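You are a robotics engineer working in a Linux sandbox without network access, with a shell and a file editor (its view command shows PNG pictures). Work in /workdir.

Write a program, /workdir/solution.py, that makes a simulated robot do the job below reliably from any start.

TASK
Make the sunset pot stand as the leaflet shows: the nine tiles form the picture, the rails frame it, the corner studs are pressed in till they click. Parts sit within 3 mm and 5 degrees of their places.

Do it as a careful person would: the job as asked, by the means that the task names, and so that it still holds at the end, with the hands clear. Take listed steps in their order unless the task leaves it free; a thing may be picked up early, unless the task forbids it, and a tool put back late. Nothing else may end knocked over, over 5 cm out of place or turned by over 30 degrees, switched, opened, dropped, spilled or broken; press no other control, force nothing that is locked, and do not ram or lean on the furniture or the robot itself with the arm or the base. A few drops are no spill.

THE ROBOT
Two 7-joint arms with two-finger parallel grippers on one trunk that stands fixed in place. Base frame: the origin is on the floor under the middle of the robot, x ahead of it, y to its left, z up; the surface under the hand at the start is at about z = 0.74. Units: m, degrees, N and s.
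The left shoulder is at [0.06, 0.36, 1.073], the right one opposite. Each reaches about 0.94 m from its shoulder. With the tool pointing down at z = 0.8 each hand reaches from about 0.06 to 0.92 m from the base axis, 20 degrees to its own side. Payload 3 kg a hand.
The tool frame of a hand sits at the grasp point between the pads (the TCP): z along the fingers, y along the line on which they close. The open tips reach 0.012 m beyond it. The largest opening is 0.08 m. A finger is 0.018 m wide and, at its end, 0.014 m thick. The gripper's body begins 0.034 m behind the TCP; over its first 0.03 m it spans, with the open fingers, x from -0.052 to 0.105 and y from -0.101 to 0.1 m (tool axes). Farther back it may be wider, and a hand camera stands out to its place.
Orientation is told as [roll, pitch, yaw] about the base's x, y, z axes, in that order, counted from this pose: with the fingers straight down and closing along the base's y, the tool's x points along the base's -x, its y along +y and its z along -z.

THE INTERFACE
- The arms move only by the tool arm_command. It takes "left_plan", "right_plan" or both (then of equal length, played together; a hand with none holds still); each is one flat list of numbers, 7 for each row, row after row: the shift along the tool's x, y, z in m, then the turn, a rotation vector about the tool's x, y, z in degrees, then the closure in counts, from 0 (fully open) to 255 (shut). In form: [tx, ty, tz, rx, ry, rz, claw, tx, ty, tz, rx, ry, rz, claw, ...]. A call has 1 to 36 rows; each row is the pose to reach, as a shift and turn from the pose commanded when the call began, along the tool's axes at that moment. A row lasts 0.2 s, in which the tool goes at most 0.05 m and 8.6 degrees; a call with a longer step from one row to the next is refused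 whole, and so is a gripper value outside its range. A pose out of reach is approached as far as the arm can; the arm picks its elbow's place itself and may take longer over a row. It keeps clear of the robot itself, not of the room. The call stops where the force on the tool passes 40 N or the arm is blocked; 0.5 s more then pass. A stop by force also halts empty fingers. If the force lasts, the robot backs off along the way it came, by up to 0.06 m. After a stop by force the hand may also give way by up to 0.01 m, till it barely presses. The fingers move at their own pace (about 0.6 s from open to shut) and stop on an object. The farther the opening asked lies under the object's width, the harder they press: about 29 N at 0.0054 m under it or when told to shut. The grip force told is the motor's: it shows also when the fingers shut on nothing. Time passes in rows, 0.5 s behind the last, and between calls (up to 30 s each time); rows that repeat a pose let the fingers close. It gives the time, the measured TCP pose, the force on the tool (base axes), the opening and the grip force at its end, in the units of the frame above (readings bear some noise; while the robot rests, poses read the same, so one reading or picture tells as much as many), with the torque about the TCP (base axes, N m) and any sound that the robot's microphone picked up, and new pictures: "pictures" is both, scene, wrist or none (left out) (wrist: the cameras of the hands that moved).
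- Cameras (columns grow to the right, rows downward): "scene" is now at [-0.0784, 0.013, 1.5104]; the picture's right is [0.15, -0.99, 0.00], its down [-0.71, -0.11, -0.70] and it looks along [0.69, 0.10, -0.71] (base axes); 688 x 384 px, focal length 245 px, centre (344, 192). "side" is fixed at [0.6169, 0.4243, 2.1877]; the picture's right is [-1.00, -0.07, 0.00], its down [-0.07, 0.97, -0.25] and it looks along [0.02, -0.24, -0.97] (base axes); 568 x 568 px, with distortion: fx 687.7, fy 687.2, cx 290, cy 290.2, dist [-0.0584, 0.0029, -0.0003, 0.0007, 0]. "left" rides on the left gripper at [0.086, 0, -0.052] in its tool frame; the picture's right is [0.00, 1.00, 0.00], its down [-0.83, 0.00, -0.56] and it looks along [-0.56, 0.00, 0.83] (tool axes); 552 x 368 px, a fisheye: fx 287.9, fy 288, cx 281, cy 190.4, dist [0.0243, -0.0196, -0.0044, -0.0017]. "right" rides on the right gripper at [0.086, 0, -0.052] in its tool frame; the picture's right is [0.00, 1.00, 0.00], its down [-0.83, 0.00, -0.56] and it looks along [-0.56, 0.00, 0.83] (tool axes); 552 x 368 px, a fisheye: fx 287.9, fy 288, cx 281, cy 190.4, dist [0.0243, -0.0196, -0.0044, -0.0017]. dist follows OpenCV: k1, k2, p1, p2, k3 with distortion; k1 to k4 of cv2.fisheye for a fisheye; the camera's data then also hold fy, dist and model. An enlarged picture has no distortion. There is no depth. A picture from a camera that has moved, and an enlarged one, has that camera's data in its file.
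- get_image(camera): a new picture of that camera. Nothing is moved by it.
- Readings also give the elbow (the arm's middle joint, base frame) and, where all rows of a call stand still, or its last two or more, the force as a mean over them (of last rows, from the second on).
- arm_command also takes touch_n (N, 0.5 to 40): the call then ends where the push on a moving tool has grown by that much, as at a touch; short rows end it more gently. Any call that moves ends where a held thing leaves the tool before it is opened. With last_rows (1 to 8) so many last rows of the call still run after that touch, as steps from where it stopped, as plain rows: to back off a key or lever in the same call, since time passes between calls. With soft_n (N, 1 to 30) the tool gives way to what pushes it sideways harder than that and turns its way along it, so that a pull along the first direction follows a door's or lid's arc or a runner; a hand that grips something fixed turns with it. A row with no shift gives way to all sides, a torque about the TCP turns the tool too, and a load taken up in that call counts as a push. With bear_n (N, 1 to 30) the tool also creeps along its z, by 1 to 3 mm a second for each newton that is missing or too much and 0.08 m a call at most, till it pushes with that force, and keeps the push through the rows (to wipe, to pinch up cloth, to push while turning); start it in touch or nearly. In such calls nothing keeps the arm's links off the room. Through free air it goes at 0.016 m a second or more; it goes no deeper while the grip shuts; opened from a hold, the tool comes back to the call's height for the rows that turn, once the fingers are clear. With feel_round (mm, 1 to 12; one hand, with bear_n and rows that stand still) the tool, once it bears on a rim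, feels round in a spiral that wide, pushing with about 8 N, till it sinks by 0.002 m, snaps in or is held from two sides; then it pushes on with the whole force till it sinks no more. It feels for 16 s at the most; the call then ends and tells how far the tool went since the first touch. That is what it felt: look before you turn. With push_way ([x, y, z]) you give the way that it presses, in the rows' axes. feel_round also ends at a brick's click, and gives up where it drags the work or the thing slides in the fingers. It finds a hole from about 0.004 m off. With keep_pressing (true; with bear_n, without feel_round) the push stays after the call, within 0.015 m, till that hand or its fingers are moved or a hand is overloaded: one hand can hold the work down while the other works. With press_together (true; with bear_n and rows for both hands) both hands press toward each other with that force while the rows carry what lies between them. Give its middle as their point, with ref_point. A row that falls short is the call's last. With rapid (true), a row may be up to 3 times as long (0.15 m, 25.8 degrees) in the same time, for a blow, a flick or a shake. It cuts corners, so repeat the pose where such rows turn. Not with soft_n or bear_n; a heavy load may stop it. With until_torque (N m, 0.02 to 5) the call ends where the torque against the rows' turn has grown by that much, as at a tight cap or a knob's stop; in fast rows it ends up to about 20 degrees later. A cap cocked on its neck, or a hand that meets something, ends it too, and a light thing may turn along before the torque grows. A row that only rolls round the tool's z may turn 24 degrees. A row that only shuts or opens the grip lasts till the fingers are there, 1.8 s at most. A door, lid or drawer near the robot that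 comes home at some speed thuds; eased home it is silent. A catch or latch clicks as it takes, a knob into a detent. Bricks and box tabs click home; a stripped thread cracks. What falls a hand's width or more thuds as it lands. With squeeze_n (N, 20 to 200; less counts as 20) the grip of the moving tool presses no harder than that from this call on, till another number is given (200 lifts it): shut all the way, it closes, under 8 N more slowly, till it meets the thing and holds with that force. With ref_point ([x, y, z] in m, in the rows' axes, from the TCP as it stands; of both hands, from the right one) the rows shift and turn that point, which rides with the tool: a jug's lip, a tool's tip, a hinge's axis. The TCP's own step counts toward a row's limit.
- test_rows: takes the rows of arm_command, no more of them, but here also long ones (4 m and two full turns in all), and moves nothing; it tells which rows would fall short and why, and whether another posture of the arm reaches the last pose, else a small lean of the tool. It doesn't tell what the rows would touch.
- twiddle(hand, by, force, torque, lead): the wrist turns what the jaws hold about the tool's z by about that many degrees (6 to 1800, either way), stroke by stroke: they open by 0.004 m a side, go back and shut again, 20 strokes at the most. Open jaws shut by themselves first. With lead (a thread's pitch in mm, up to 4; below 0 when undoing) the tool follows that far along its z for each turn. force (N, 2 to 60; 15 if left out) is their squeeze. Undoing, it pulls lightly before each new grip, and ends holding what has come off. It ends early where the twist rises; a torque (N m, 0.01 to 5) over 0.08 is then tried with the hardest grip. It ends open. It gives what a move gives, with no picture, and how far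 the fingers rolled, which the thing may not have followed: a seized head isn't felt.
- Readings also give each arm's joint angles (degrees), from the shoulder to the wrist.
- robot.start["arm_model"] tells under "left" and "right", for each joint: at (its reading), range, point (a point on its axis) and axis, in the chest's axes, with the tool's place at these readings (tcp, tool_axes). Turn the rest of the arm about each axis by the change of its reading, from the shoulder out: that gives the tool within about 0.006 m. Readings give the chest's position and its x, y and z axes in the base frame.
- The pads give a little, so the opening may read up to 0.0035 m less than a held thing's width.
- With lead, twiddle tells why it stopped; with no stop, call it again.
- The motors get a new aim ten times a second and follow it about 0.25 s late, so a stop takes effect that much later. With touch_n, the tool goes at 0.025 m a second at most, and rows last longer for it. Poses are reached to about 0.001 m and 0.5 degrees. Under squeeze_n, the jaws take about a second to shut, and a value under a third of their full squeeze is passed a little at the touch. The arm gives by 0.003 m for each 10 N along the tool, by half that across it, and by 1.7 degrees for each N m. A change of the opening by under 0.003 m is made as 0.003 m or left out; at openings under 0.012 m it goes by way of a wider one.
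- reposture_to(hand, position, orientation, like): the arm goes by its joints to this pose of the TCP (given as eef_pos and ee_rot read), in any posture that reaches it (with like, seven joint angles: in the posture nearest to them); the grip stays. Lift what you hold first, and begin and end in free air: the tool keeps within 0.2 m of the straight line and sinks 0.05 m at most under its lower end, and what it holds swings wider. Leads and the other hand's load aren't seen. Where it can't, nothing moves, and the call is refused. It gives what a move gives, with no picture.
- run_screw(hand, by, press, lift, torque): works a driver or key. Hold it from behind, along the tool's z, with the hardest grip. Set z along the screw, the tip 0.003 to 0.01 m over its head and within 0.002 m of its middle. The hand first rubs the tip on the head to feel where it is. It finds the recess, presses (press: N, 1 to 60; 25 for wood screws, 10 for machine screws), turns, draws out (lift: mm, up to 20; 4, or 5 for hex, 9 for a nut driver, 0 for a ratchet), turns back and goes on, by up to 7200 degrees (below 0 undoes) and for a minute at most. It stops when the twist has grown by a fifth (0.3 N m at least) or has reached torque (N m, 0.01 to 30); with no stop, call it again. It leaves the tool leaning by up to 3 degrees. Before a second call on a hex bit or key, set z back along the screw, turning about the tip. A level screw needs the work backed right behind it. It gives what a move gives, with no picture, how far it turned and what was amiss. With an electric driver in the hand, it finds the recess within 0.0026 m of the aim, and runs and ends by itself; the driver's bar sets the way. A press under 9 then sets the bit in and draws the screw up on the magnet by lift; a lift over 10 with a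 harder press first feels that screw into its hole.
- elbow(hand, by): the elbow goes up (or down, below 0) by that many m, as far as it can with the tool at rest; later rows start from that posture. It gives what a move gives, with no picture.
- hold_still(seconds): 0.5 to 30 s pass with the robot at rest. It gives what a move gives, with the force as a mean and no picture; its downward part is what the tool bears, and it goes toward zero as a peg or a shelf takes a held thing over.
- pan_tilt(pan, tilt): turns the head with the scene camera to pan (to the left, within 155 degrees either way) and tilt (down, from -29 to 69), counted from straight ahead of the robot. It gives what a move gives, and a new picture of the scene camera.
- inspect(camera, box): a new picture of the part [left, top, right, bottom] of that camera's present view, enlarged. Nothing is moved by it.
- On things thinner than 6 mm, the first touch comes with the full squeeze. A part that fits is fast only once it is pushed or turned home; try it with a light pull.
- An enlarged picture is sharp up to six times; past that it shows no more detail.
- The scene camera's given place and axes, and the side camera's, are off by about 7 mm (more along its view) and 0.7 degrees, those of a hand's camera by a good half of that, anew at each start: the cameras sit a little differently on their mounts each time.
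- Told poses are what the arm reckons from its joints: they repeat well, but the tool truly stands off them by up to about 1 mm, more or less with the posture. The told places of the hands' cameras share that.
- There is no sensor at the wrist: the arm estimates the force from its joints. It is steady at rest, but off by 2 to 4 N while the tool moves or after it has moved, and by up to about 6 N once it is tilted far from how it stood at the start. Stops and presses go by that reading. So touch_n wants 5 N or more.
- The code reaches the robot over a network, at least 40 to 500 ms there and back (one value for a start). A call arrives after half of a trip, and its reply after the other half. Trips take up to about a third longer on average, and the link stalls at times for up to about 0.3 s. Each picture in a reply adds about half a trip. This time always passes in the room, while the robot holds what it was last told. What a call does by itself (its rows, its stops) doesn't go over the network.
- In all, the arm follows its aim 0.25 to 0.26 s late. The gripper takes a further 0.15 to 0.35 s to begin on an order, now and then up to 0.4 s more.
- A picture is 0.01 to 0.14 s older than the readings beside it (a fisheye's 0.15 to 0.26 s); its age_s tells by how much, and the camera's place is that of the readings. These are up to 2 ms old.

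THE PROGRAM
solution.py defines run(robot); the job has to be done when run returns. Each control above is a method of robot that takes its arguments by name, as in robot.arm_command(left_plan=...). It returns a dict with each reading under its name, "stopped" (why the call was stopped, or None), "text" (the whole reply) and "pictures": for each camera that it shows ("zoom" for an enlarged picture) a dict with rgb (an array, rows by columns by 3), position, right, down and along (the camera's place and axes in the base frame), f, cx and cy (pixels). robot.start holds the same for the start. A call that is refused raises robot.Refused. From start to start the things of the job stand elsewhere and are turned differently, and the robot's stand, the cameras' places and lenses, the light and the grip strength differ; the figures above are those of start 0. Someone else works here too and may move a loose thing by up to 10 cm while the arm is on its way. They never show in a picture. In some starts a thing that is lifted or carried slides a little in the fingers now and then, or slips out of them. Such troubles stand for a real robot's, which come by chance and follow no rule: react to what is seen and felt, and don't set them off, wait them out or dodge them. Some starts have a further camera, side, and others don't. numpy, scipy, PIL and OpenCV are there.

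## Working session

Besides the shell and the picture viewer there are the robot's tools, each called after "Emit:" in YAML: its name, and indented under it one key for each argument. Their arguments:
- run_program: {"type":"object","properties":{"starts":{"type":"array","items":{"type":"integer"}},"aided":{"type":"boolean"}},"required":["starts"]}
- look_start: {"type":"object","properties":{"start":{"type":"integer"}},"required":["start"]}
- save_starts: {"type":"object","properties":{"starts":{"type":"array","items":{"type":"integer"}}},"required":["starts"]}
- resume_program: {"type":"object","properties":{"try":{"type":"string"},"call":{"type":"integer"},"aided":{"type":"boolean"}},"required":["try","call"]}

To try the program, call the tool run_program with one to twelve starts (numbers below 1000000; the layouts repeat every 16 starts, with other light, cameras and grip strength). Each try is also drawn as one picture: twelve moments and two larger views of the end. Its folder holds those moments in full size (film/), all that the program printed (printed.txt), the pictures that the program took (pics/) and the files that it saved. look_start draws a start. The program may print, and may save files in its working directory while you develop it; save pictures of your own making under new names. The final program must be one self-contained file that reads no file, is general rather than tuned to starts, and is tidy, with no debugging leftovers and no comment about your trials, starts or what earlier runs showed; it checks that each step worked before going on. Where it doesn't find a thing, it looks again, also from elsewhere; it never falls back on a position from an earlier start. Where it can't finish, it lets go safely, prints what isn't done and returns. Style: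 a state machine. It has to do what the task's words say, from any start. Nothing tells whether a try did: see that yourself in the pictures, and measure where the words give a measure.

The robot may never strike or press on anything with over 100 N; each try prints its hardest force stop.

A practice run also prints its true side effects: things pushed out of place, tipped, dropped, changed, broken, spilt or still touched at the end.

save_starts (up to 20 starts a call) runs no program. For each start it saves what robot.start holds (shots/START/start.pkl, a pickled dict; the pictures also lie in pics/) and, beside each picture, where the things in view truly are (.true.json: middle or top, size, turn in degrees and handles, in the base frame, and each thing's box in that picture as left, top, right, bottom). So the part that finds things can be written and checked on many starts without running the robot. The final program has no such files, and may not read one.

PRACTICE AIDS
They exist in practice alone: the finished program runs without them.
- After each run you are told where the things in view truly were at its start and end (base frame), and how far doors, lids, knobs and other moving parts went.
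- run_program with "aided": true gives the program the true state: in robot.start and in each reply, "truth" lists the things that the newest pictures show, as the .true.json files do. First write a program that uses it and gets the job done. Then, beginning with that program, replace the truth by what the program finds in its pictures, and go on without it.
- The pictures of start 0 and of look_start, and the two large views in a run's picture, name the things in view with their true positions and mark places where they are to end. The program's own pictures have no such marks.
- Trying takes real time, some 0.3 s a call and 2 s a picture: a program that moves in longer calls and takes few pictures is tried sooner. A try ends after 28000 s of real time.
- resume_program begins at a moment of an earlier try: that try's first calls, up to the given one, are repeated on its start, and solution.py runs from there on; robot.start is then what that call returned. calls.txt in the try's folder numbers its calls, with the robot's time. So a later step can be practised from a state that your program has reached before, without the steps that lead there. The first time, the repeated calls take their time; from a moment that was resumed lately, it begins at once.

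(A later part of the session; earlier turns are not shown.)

View /workdir/v/m.png

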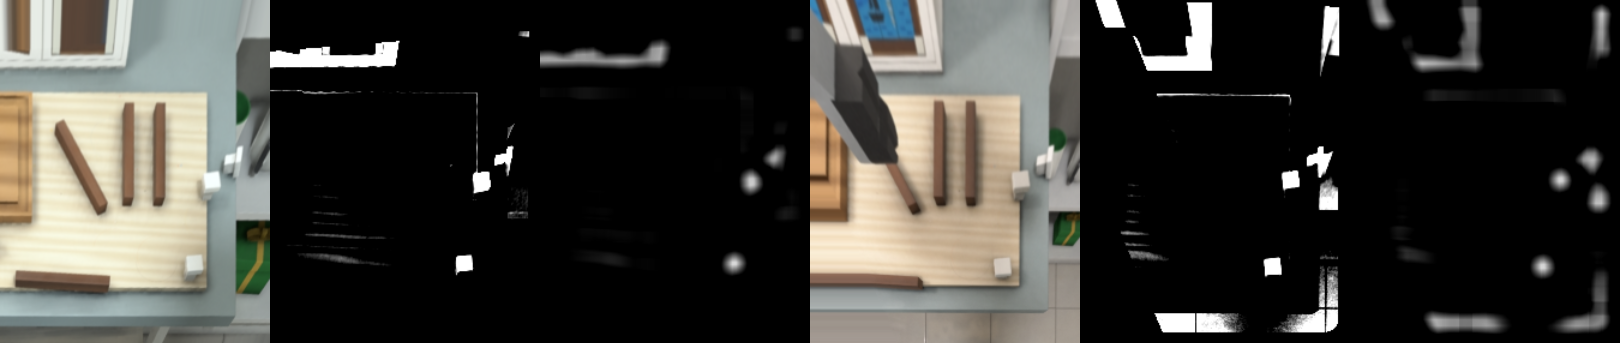

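```bash
cd /workdir && wc -l src/* && ls
```

```text
    14 src/00_head.py
   160 src/10_geometry.py
   215 src/20_fitting.py
    89 src/30_kit.py
    83 src/35_hand.py
   252 src/40_finding.py
   263 src/50_bench.py
   211 src/60_arms.py
    68 src/65_calibration.py
   314 src/70_planning.py
   495 src/80_job.py
  2164 total
bad.py
build.py
cal0.py
cal1.py
cal2.py
cal3.py
dev.py
devtail.py
dims.py
e1.py
e2.py
e3.py
e4.py
e5.py
ed.py
fing.pkl
head.py
lay.py
lg.sh
lib0.py
lib1.py
mont.py
pics
runs
shots
smoke.py
solution.py
src
src_011
start0
t1.py
t2.py
t3.py
t4.py
t5.py
tbase.py
tcal.py
tchk.py
tf2.sh
tfind.py
tplan.py
truth.py
v
```

```bash
cd /workdir && cat src/00_head* src/10_geometry* src/20_fitting* src/30_kit* src/35_hand*
```

```text
"""Builds the sunset pot stand: nine tiles, four rails and four corner studs on their base."""

from contextlib import suppress
from copy import copy
from dataclasses import dataclass, replace
from functools import cached_property, reduce
from itertools import product

import cv2
import numpy as np
from numpy.linalg import norm
from scipy.optimize import least_squares, linprog
from scipy.spatial.transform import Rotation


# --------------------------------------------------------------------------
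# Rigid poses (4 x 4 matrices) and boxes
# --------------------------------------------------------------------------

def rigid(shift=(0, 0, 0), turn=(0, 0, 0)):
    """The pose with this origin, turned by a rotation vector in degrees."""
    pose = np.eye(4)
    pose[:3, :3] = cv2.Rodrigues(np.radians(np.asarray(turn, float)))[0]
    pose[:3, 3] = shift
    return pose


def level(x, y, z, yaw=0.0):
    return rigid((x, y, z), (0, 0, yaw))


def from_axes(origin, x, y, z):
    u, _, vt = np.linalg.svd(np.array([x, y, z], float).T)
    pose = rigid(origin)
    pose[:3, :3] = u @ vt
    return pose


def inverse(pose):
    out = np.eye(4)
    out[:3, :3] = pose[:3, :3].T
    out[:3, 3] = -pose[:3, :3].T @ pose[:3, 3]
    return out


def to_world(pose, points):
    return np.asarray(points, float) @ pose[:3, :3].T + pose[:3, 3]


def to_local(pose, points):
    return (np.asarray(points, float) - pose[:3, 3]) @ pose[:3, :3]


def shifted(pose, shift):
    out = pose.copy()
    out[:3, 3] += shift
    return out


def raised(pose, height):
    return shifted(pose, (0, 0, height))


def nudged(pose, shift, turn):
    """The pose shifted, and turned about its own origin, in world axes."""
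    out = shifted(pose, shift)
    out[:3, :3] = rigid(turn=turn)[:3, :3] @ pose[:3, :3]
    return out


def turn_of(pose):
    return Rotation.from_matrix(pose[:3, :3]).as_rotvec(degrees=True)


def yaw_of(pose):
    return np.degrees(np.arctan2(pose[1, 0], pose[0, 0]))


def tilt_of(pose):
    return np.degrees(np.arccos(np.clip(pose[2, 2], -1, 1)))


def wrap(angle, period=360.0):
    return (angle + period / 2) % period - period / 2


def unit(vector):
    return vector / (norm(vector, axis=-1, keepdims=True) + 1e-12)


def apart(a, b):
    """Distance and angle between two poses."""
    return norm(a[:3, 3] - b[:3, 3]), norm(turn_of(inverse(a) @ b))


def slide(a, b):
    """The level motion that takes the pose a over the pose b."""
    return level(*b[:2, 3], 0, yaw_of(b)) @ inverse(level(*a[:2, 3], 0, yaw_of(a)))


def between(a, b, share):
    pose = a @ rigid(turn=share * turn_of(inverse(a) @ b))
    pose[:3, 3] = a[:3, 3] + share * (b[:3, 3] - a[:3, 3])
    return pose


class Box:
    def __init__(self, pose, half):
        self.pose, self.half = pose, np.asarray(half, float)

    @staticmethod
    def spanning(x, y, z):
        low, high = np.sort([x, y, z]).T
        return Box(rigid((low + high) / 2), (high - low) / 2)

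    def at(self, pose):
        return Box(pose @ self.pose, self.half)

    def grown(self, by):
        return Box(self.pose, self.half + by)

    def corners(self):
        return to_world(self.pose, np.array(list(product((-1, 1), repeat=3))) * self.half)

    def edges(self):
        corners = self.corners()
        return [(corners[i], corners[i | bit]) for i in range(8) for bit in (1, 2, 4) if not i & bit]

    def distance(self, points):
        """Signed distance of points from the box."""
        out = abs(to_local(self.pose, points)) - self.half
        return norm(np.maximum(out, 0), axis=-1) + np.minimum(out.max(-1), 0)

    def hides(self, eye, points):
        """Which of the points lie in or behind the box, seen from the eye."""
        start = to_local(self.pose, eye)
        ray = to_local(self.pose, points) - start + 1e-12
        a, b = (-self.half - start) / ray, (self.half - start) / ray
        enter, leave = np.minimum(a, b).max(-1), np.maximum(a, b).min(-1)
        return (enter < leave) & (enter < 1) & (leave > 0)


def hidden(boxes, eye, points):
    out = np.zeros(len(points), bool)
    for box in boxes:
        out |= box.hides(eye, points)
    return out


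def clearance(boxes, points):
    return min((box.distance(points).min() for box in boxes), default=1.0)


def separation(first, second):
    """A lower bound on the gap between two lists of boxes; below 0 where they overlap."""
    if not first or not second:
        return 1.0
    a, b = (np.array([box.pose for box in boxes]) for boxes in (first, second))
    half_a, half_b = (np.array([box.half for box in boxes])[..., None] for boxes in (first, second))
    i, j = np.indices((len(a), len(b))).reshape(2, -1)
    back = a[i, :3, :3].swapaxes(1, 2)
    turn, shift = back @ b[j, :3, :3], back @ (b[j, :3, 3:] - a[i, :3, 3:])

    def widest_gap(axes, pairs):
        gaps = abs(axes @ shift[pairs]) - abs(axes) @ half_a[i[pairs]] - abs(axes @ turn[pairs]) @ half_b[j[pairs]]
        return np.where(norm(axes, axis=2) > 0.5, gaps[..., 0], -1).max(1)

    own = np.broadcast_to(np.eye(3), turn.shape)
    gap = widest_gap(np.hstack([own, turn.swapaxes(1, 2)]), slice(None))
    close = gap < 0.008
    if close.any():
        skew = unit(np.cross(own[close, :, None], turn.swapaxes(1, 2)[close, None]).reshape(-1, 9, 3))
        gap[close] = np.maximum(gap[close], widest_gap(skew, close))
    return gap.min()


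# --------------------------------------------------------------------------
# Fitting known shapes to the edges in enlarged pictures
# --------------------------------------------------------------------------

class Shape:
    """A solid made of boxes, with sample points along its edges."""

    def __init__(self, boxes, spacing, radii=None, edges=None, most_per_edge=99):
        """The edges are the given sharp ones, or else those of the boxes, rounded by the radii."""
        self.boxes = boxes
        self.corners = np.vstack([box.corners() for box in boxes])
        if edges:
            edges = [(a, b, np.zeros((2, 3))) for a, b in edges]
        else:
            edges = [(a, b, radius * np.diag(np.sign(a - box.pose[:3, 3]))[np.isclose(a, b)])
                     for box, radius in zip(boxes, radii or [0] * len(boxes)) for a, b in box.edges()]
        samples = []
        for a, b, bevel in edges:
            count = min(max(1, round(norm(b - a) / spacing)), most_per_edge)
            samples += [(a + (k + 0.5) / count * (b - a), unit(b - a), bevel) for k in range(count)]
        self.points, self.directions, self.bevels = map(np.array, zip(*samples))

    def outline(self, pose, view):
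        """Where the sample points appear in a view, and which of them show no edge there."""
        sight = to_local(pose, view.eye) - self.points
        facing = (self.bevels @ sight[..., None])[..., 0]
        crease = (facing > 0).all(1)
        bulge = unit(np.where(crease[:, None], 1.0, abs(facing[:, ::-1])))
        points = to_world(pose, self.points + ((bulge - 1)[..., None] * self.bevels).sum(1))
        soft = crease & (norm(self.bevels[:, 0], axis=1) * view.f > 4.5 * norm(sight, axis=1))
        core = [box.grown(-0.0004) for box in self.at(pose)]
        return points, soft | hidden(core, view.eye, to_world(pose, self.points))

    def at(self, pose):
        return [box.at(pose) for box in self.boxes]

    def joined(self, other, pose):
        """This shape with another fixed to it at this pose, of which every third sample counts."""
        whole, turn = copy(self), pose[:3, :3].T
        whole.boxes = self.boxes + other.at(pose)
        whole.points = np.vstack([self.points, to_world(pose, other.points[::3])])
        whole.directions = np.vstack([self.directions, other.directions[::3] @ turn])
        whole.bevels = np.vstack([self.bevels, other.bevels[::3] @ turn])
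        return whole


def told_pose(picture):
    return from_axes(*(picture[key] for key in ("position", "right", "down", "along")))


class View:
    """A picture without distortion, its camera's pose, and what blocks its sight."""

    def __init__(self, picture, mount=np.eye(4), blockers=()):
        self.rgb = picture["rgb"]
        self.image = cv2.GaussianBlur(self.rgb.astype(np.float32), (0, 0), 0.7)
        self.told = told_pose(picture)
        self.pose = self.told @ mount
        self.f = picture["f"]
        self.centre = np.array([picture["cx"], picture["cy"]]) - 0.5
        self.size = np.array(self.rgb.shape[1::-1])
        self.blockers = list(blockers)

    @property
    def eye(self):
        return self.pose[:3, 3]

    def within(self, frame):
        """The same view, told in the axes of this frame."""
        view, back = copy(self), inverse(frame)
        view.pose, view.blockers = back @ self.pose, [box.at(back) for box in self.blockers]
        return view

    def project(self, points):
        local = to_local(self.pose, points)
        return local[..., :2] / np.maximum(local[..., 2:], 1e-4) * self.f + self.centre

    def on_level(self, pixels, z):
        """Where the rays through these pixels meet the height z."""
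        flat = (np.asarray(pixels, float) - self.centre) / self.f
        rays = np.concatenate([flat, np.ones_like(flat[..., :1])], -1) @ self.pose[:3, :3].T
        return self.eye + rays * (z - self.eye[2]) / rays[..., 2:]

    def holds(self, pixels, margin=4):
        return ((pixels > margin) & (pixels < self.size - 1 - margin)).all(-1)

    def sample(self, pixels, image=None):
        pixels = np.asarray(pixels, np.float32)
        return cv2.remap(self.image if image is None else image, pixels[..., 0], pixels[..., 1],
                         cv2.INTER_LINEAR, borderMode=cv2.BORDER_REPLICATE)


def freedom(xy=0.0, yaw=0.0, z=0.0, tilt=0.0):
    """How far a pose may be off (m, degrees): one row of shift and turn per direction."""
    rows = np.diag([xy, xy, z, tilt, tilt, yaw])
    return rows[rows.any(1)]


class EdgeScan:
    """The contrast across the visible edges of a shape in one view, by offset."""
    FINEST = 0.0003   # offsets count in pixels or, where those are finer, in this length
    STEP = 0.5

    def __init__(self, view, shape, pose, free, others, reach=None):
        points, behind = shape.outline(pose, view)
        seen = view.holds(view.project(points)) & ~behind & ~hidden([*others, *view.blockers], view.eye, points)
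        self.count = seen.sum()
        if not self.count:
            return
        points, self.axes = points[seen], abs(shape.directions[seen]).argmax(1)
        self.pixels = view.project(points)
        grain = np.maximum(self.FINEST * view.f / norm(points - view.eye, axis=1, keepdims=True), 1)
        along = grain * unit(view.project(points + 1e-4 * shape.directions[seen] @ pose[:3, :3].T) - self.pixels)
        across = along[:, ::-1] * (1, -1)
        moves = free[:, None, :3] + np.cross(np.radians(free[:, None, 3:]), points - pose[:3, 3])
        self.slope = ((view.project(points + 0.01 * moves) - self.pixels) * across / grain ** 2).sum(-1).T / 0.01
        reach = reach or min(np.ceil(3 * norm(self.slope, axis=1).max()) + 3, 150)
        offsets = np.arange(-reach - self.STEP, reach + 1.5 * self.STEP, self.STEP)
        line = self.pixels[:, None] + offsets[:, None] * across[:, None]
        strips = [view.sample(line + k * along[:, None]) for k in (-2.4, -1.2, 0, 1.2, 2.4)]
        colour = np.mean(strips, 0)
        self.offsets = offsets[1:-1]
        self.contrast = norm(colour[:, 2:] - colour[:, :-2], axis=2)
        self.askew = norm(strips[-1] + strips[-2] - strips[0] - strips[1], axis=2)[:, 1:-1] / 7.2
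        low = np.roll(self.contrast, 1, 1), np.roll(self.contrast, -1, 1)
        crest = (self.contrast >= low[0]) & (self.contrast > low[1])
        crest[:, [0, -1]] = False
        strength = np.maximum(self.contrast - 1.5 * self.askew - 1.0, 0)
        self.merit = crest * strength / (strength + 8)
        bend = np.minimum(low[0] - 2 * self.contrast + low[1], -1e-6)
        self.crests = self.offsets + 0.5 * self.STEP * (low[0] - low[1]) / bend

    def nearest(self, width):
        """Offset and merit of the best crest near each sample."""
        best = (self.merit * np.exp(-0.5 * (self.offsets / width) ** 2)).argmax(1)
        rows = np.arange(self.count)
        return np.clip(self.crests[rows, best], -99, 99), self.merit[rows, best]

    def support(self, steps, width):
        """The summed merit that the edges would meet after each of these steps."""
        spread = width / self.STEP
        field = np.zeros_like(self.merit)
        for k in range(-int(2 * spread), int(2 * spread) + 1):
            np.maximum(field, np.roll(self.merit, k, 1) * np.float32(np.exp(-0.5 * (k / spread) ** 2)), out=field)
        field[:, [0, -1]] = 0
        index = np.rint((steps @ self.slope.T - self.offsets[0]) / self.STEP).astype(int)
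        return field[np.arange(self.count), np.clip(index, 0, len(self.offsets) - 1)].sum(1)


@dataclass
class Fit:
    pose: np.ndarray
    share: float = 0.0     # of the visible edge samples, those that lie on an edge of the picture
    weakest: float = 0.0   # the same for the edges along x or along y, whichever fit worse
    merit: float = 0.0     # the share, weighted by the edges' contrast
    count: int = 0         # visible edge samples

    def passes(self, share):
        return self.share > share and self.weakest > 0.7 * share


def scan_views(views, *arguments):
    return [scan for scan in (EdgeScan(view, *arguments) for view in views) if scan.count]


def search_step(scans, size):
    """The step within the freedom that lays most edges on contrast, by a narrowing random search."""
    random = np.random.default_rng(0)
    steps = np.vstack([np.zeros(size), random.normal(size=(2500, size))])
    scale = np.maximum(np.sqrt(np.mean(np.vstack([scan.slope for scan in scans]) ** 2, 0)), 1e-6)
    width = np.clip(0.25 * scale.max(), 1.5, 6)
    for width in np.geomspace(width, 0.8, 6):
        score = sum(scan.support(steps, width) for scan in scans) * (1 - 0.008 * (steps ** 2).sum(1))
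        best = steps[np.argsort(-score)[:30]]
        jitter = random.normal(size=(900, size)) * np.minimum(0.6 * width / scale, 0.5)
        steps = np.vstack([best, np.repeat(best, 30, 0) + jitter])
    return best[0]


def fit_shape(views, shape, pose, free, others=(), search=True):
    """The pose near the given one at which the shape's edges meet those in the views."""
    gone = np.zeros(len(free))
    for width in [None] * search + [2.0, 1.5, 1.0, 1.0]:
        scans = scan_views(views, shape, pose, free, others, width and 2 * width + 1)
        if sum(scan.count for scan in scans) < 10:
            return Fit(pose)
        if width is None:
            step = search_step(scans, len(free))
        else:
            offset, merit = np.hstack([scan.nearest(width) for scan in scans])
            slope = np.vstack([scan.slope for scan in scans])
            step = np.zeros(len(free))
            for _ in range(4):
                weight = 2 * merit / (1 + ((offset - slope @ step) / (0.6 * width)) ** 2)
                step = np.linalg.solve(slope.T * weight @ slope + np.eye(len(free)), slope.T * weight @ offset - gone)
        gone += step
        pose = nudged(pose, *np.split(step @ free, 2))
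    merit *= abs(offset - slope @ step) < 1.0
    met, axes = merit > 0.2, np.concatenate([scan.axes for scan in scans])
    weakest = min((met[axes == axis].mean() for axis in (0, 1) if np.sum(axes == axis) > 5), default=0.0)
    return Fit(pose, met.mean(), weakest, merit.mean(), len(met))


def best_fit(view, shape, pose, freedoms, others=()):
    """The fit within the first and narrowest freedom, unless a wider one gives a clearly better fit."""
    best = None
    for free in freedoms:
        fit = fit_shape([view], shape, pose, free, others)
        best = fit if not best or fit.merit > best.merit + 0.06 else best
        if best.passes(0.88):
            break
    DEBUG_FIT(view, shape, pose, best)
    return best


# --------------------------------------------------------------------------
# The kit and the hand, in metres
# --------------------------------------------------------------------------

def block(half_x, half_y, low, high):
    return Box.spanning((-half_x, half_x), (-half_y, half_y), (low, high))


def square_edges(half, z):
    corners = [np.array([a * half, b * half, z]) for a, b in ((1, 1), (-1, 1), (-1, -1), (1, -1))]
    return list(zip(corners, corners[1:] + corners[:1]))


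QUARTER_TURNS = [level(0, 0, 0, yaw) for yaw in (0, 90, 180, 270)]

# The base has its origin on the bed that takes the tiles; a groove and a rim run round the bed.
BASE_HALF, RIM_INNER, BED_HALF = 0.103, 0.0965, 0.0795
GROOVE_DEPTH, GROOVE_MIDDLE = 0.004, 0.088
BASE_THICK, BASE_HEIGHT = 0.012, 0.014
BASE = Shape(
    [block(BASE_HALF, BASE_HALF, -BASE_THICK, -GROOVE_DEPTH), block(BED_HALF, BED_HALF, -BASE_THICK, 0)]
    + [Box.spanning((RIM_INNER, BASE_HALF), (-BASE_HALF, BASE_HALF), (-BASE_THICK, 0)).at(turn)
       for turn in QUARTER_TURNS],
    0.005,
    edges=square_edges(BASE_HALF, 0) + square_edges(RIM_INNER, 0) + square_edges(BED_HALF, 0)
    + square_edges(BASE_HALF, -BASE_THICK) + square_edges(RIM_INNER, -GROOVE_DEPTH)
    + square_edges(BED_HALF, -GROOVE_DEPTH))

TABLE_Z, BOARD_THICK = 0.74, 0.010
LEAFLET_LEAN = 25.0
BOARD_HALF = np.array([0.165, 0.40])
BOARD = Shape([block(*BOARD_HALF, -BOARD_THICK, 0)], 0.012, radii=(0.001,))

# Parts have their origin in the middle. A tile's x points to the picture's top, its y to the left.
TILE_HALF, TILE_THICK, TILE_PITCH = 0.026, 0.010, 0.053
RAIL_HALF, RAIL_HALF_LENGTH = 0.008, 0.0785
CAP_HALF, CAP_THICK, STEM_HALF, STUD_HEIGHT = 0.013, 0.009, 0.008, 0.0255
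STUD_LEAN = 72.0   # tilt of a stud that lies on its side
TILE = Shape([block(TILE_HALF, TILE_HALF, -0.002, TILE_THICK / 2), block(0.0256, 0.0256, -TILE_THICK / 2, -0.002)],
             0.003, radii=(0.0008, 0.0004))
RAIL = Shape([block(RAIL_HALF_LENGTH, RAIL_HALF, -RAIL_HALF, RAIL_HALF)], 0.002, radii=(0.0015,),
             most_per_edge=32)
STUD = Shape([block(CAP_HALF, CAP_HALF, STUD_HEIGHT / 2 - CAP_THICK, STUD_HEIGHT / 2),
              block(STEM_HALF, STEM_HALF, -STUD_HEIGHT / 2, STUD_HEIGHT / 2 - CAP_THICK)],
             0.002, radii=(0.002, 0.0011))


@dataclass(eq=False)
class Kind:
    name: str
    shape: Shape
    count: int
    width: float       # between the fingers
    tolerance: tuple   # shifts and turns by which such a part may be off its place
    alike: list        # the turns that leave it looking the same

    @property
    def half(self):
        return self.shape.corners.max(0)


TILES = Kind("tile", TILE, 9, 2 * TILE_HALF, (0.0023, 0.0023, 0.003, 6.0, 6.0, 3.0), [np.eye(4)])
RAILS = Kind("rail", RAIL, 4, 2 * RAIL_HALF, (0.0028, 0.003, 0.003, 10.0, 2.5, 2.0), QUARTER_TURNS[::2])
STUDS = Kind("stud", STUD, 4, 2 * CAP_HALF, (0.0025, 0.0025, 0.0035, 6.0, 6.0, 6.0), QUARTER_TURNS)
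KINDS = (TILES, RAILS, STUDS)


@dataclass(eq=False)
class Part:
    kind: Kind
    pose: np.ndarray
    face: int = None   # for a tile, its place in the picture, row by row
    quality: float = 0.0

    @property
    def boxes(self):
        return self.kind.shape.at(self.pose)

    @property
    def middle(self):
        return self.pose[:3, 3]

    def surroundings(self, margin):
        return np.vstack([box.grown(margin).corners() for box in self.boxes])

    def at(self, frame):
        return replace(self, pose=frame @ self.pose)


@dataclass(eq=False)
class Place:
    """Where a part belongs, in the base's frame."""
    kind: Kind
    pose: np.ndarray
    face: int = None

    @property
    def outward(self):
        return np.sign(np.round(self.pose[:3, 3], 3)) * (1, 1, 0)

    @property
    def rank(self):
        """Places are filled by rank: in the leaflet's steps, and the tiles from the middle outward."""
        return KINDS.index(self.kind), np.count_nonzero(self.outward)

    def takes(self, part):
        return part.kind is self.kind and part.face == self.face

    def seat(self, pose):
        """Of the poses in which a part fills this place, the one nearest to the given pose."""
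        return min((self.pose @ alike for alike in self.kind.alike), key=lambda seat: apart(seat, pose)[1])

    def filled_by(self, pose):
        off = inverse(self.seat(pose)) @ pose
        return (abs(np.r_[off[:3, 3], turn_of(off)]) < self.kind.tolerance).all()

    def __str__(self):
        ahead, left = self.outward[:2].astype(int)
        words = [("", "far", "near")[ahead], ("", "left", "right")[left]]
        return f"the {' '.join(filter(None, words)) or 'middle'} {self.kind.name}"


PLACES = (
    [Place(TILES, level((1 - face // 3) * TILE_PITCH, (1 - face % 3) * TILE_PITCH, TILE_THICK / 2), face)
     for face in (4, 1, 5, 7, 3, 2, 8, 0, 6)]
    + [Place(RAILS, turn @ level(0, GROOVE_MIDDLE, RAIL_HALF - GROOVE_DEPTH)) for turn in QUARTER_TURNS]
    + [Place(STUDS, turn @ level(GROOVE_MIDDLE, GROOVE_MIDDLE, STUD_HEIGHT / 2 - GROOVE_DEPTH))
       for turn in QUARTER_TURNS])

# The hand, in the tool's frame.
TIP, WIDEST_GAP = 0.0124, 0.08
PAD_HALF, FINGER_THICK = 0.009, 0.014
DOWN = np.diag([-1.0, 1.0, -1.0, 1.0])
LENS = from_axes((0.0865, 0, -0.052), (0, 1, 0), (-0.8268, 0, -0.5625), (-0.5625, 0, 0.8268))
HAND_BODY = [Box.spanning((-0.02, 0.02), (-0.102, 0.102), (-0.065, -0.034)),
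             Box.spanning((-0.032, 0.032), (-0.104, 0.104), (-0.11, -0.065)),
             Box.spanning((-0.052, 0), (-0.024, 0.024), (-0.11, -0.043)),
             Box.spanning((0, 0.117), (-0.02, 0.02), (-0.11, -0.044)),
             Box.spanning((-0.05, 0.05), (-0.05, 0.095), (-0.26, -0.107))]


def fingers(gap):
    boxes = []
    for side in (1, -1):
        pad, shank = side * (gap / 2 + np.array([(0, FINGER_THICK), (0.008, 0.027)]))
        boxes += [Box.spanning((-PAD_HALF, PAD_HALF), pad, (-0.006, TIP)),
                  Box.spanning((-0.0105, 0.0105), shank, (-0.034, -0.006))]
    return boxes


def hand_boxes(tool, gap):
    return [box.at(tool) for box in fingers(gap) + HAND_BODY]


def finger_marks(gap):
    """The edges of the pads that the hand's own camera sees well."""
    edges = np.array([[(7.31, 2.0, 11.06), (7.31, 10.0, 11.06)], [(8.61, 9.53, -4.61), (8.61, 9.53, 7.39)],
                      [(8.61, 2.0, -5.09), (8.61, 9.0, -5.09)], [(-8.99, 2.0, -5.16), (-8.99, 8.0, -5.16)],
                      [(5.81, 8.1, -5.61), (-7.19, 8.1, -5.61)]]) / 1000 + (0, gap / 2, 0)
    return Shape(HAND_BODY[-1:], 0.001, edges=[*edges, *edges * (1, -1, 1)])


def tool_pose(position, yaw=0.0, lean=(0, 0)):
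    """The tool pointing down, turned by the yaw, then leaning by a level rotation vector."""
    return rigid(position, (*lean, 0)) @ level(0, 0, 0, yaw) @ DOWN


def lean_of(tool):
    axis = np.array([tool[1, 2], -tool[0, 2]])
    return unit(axis) * np.degrees(np.arctan2(norm(axis), -tool[2, 2]))
```

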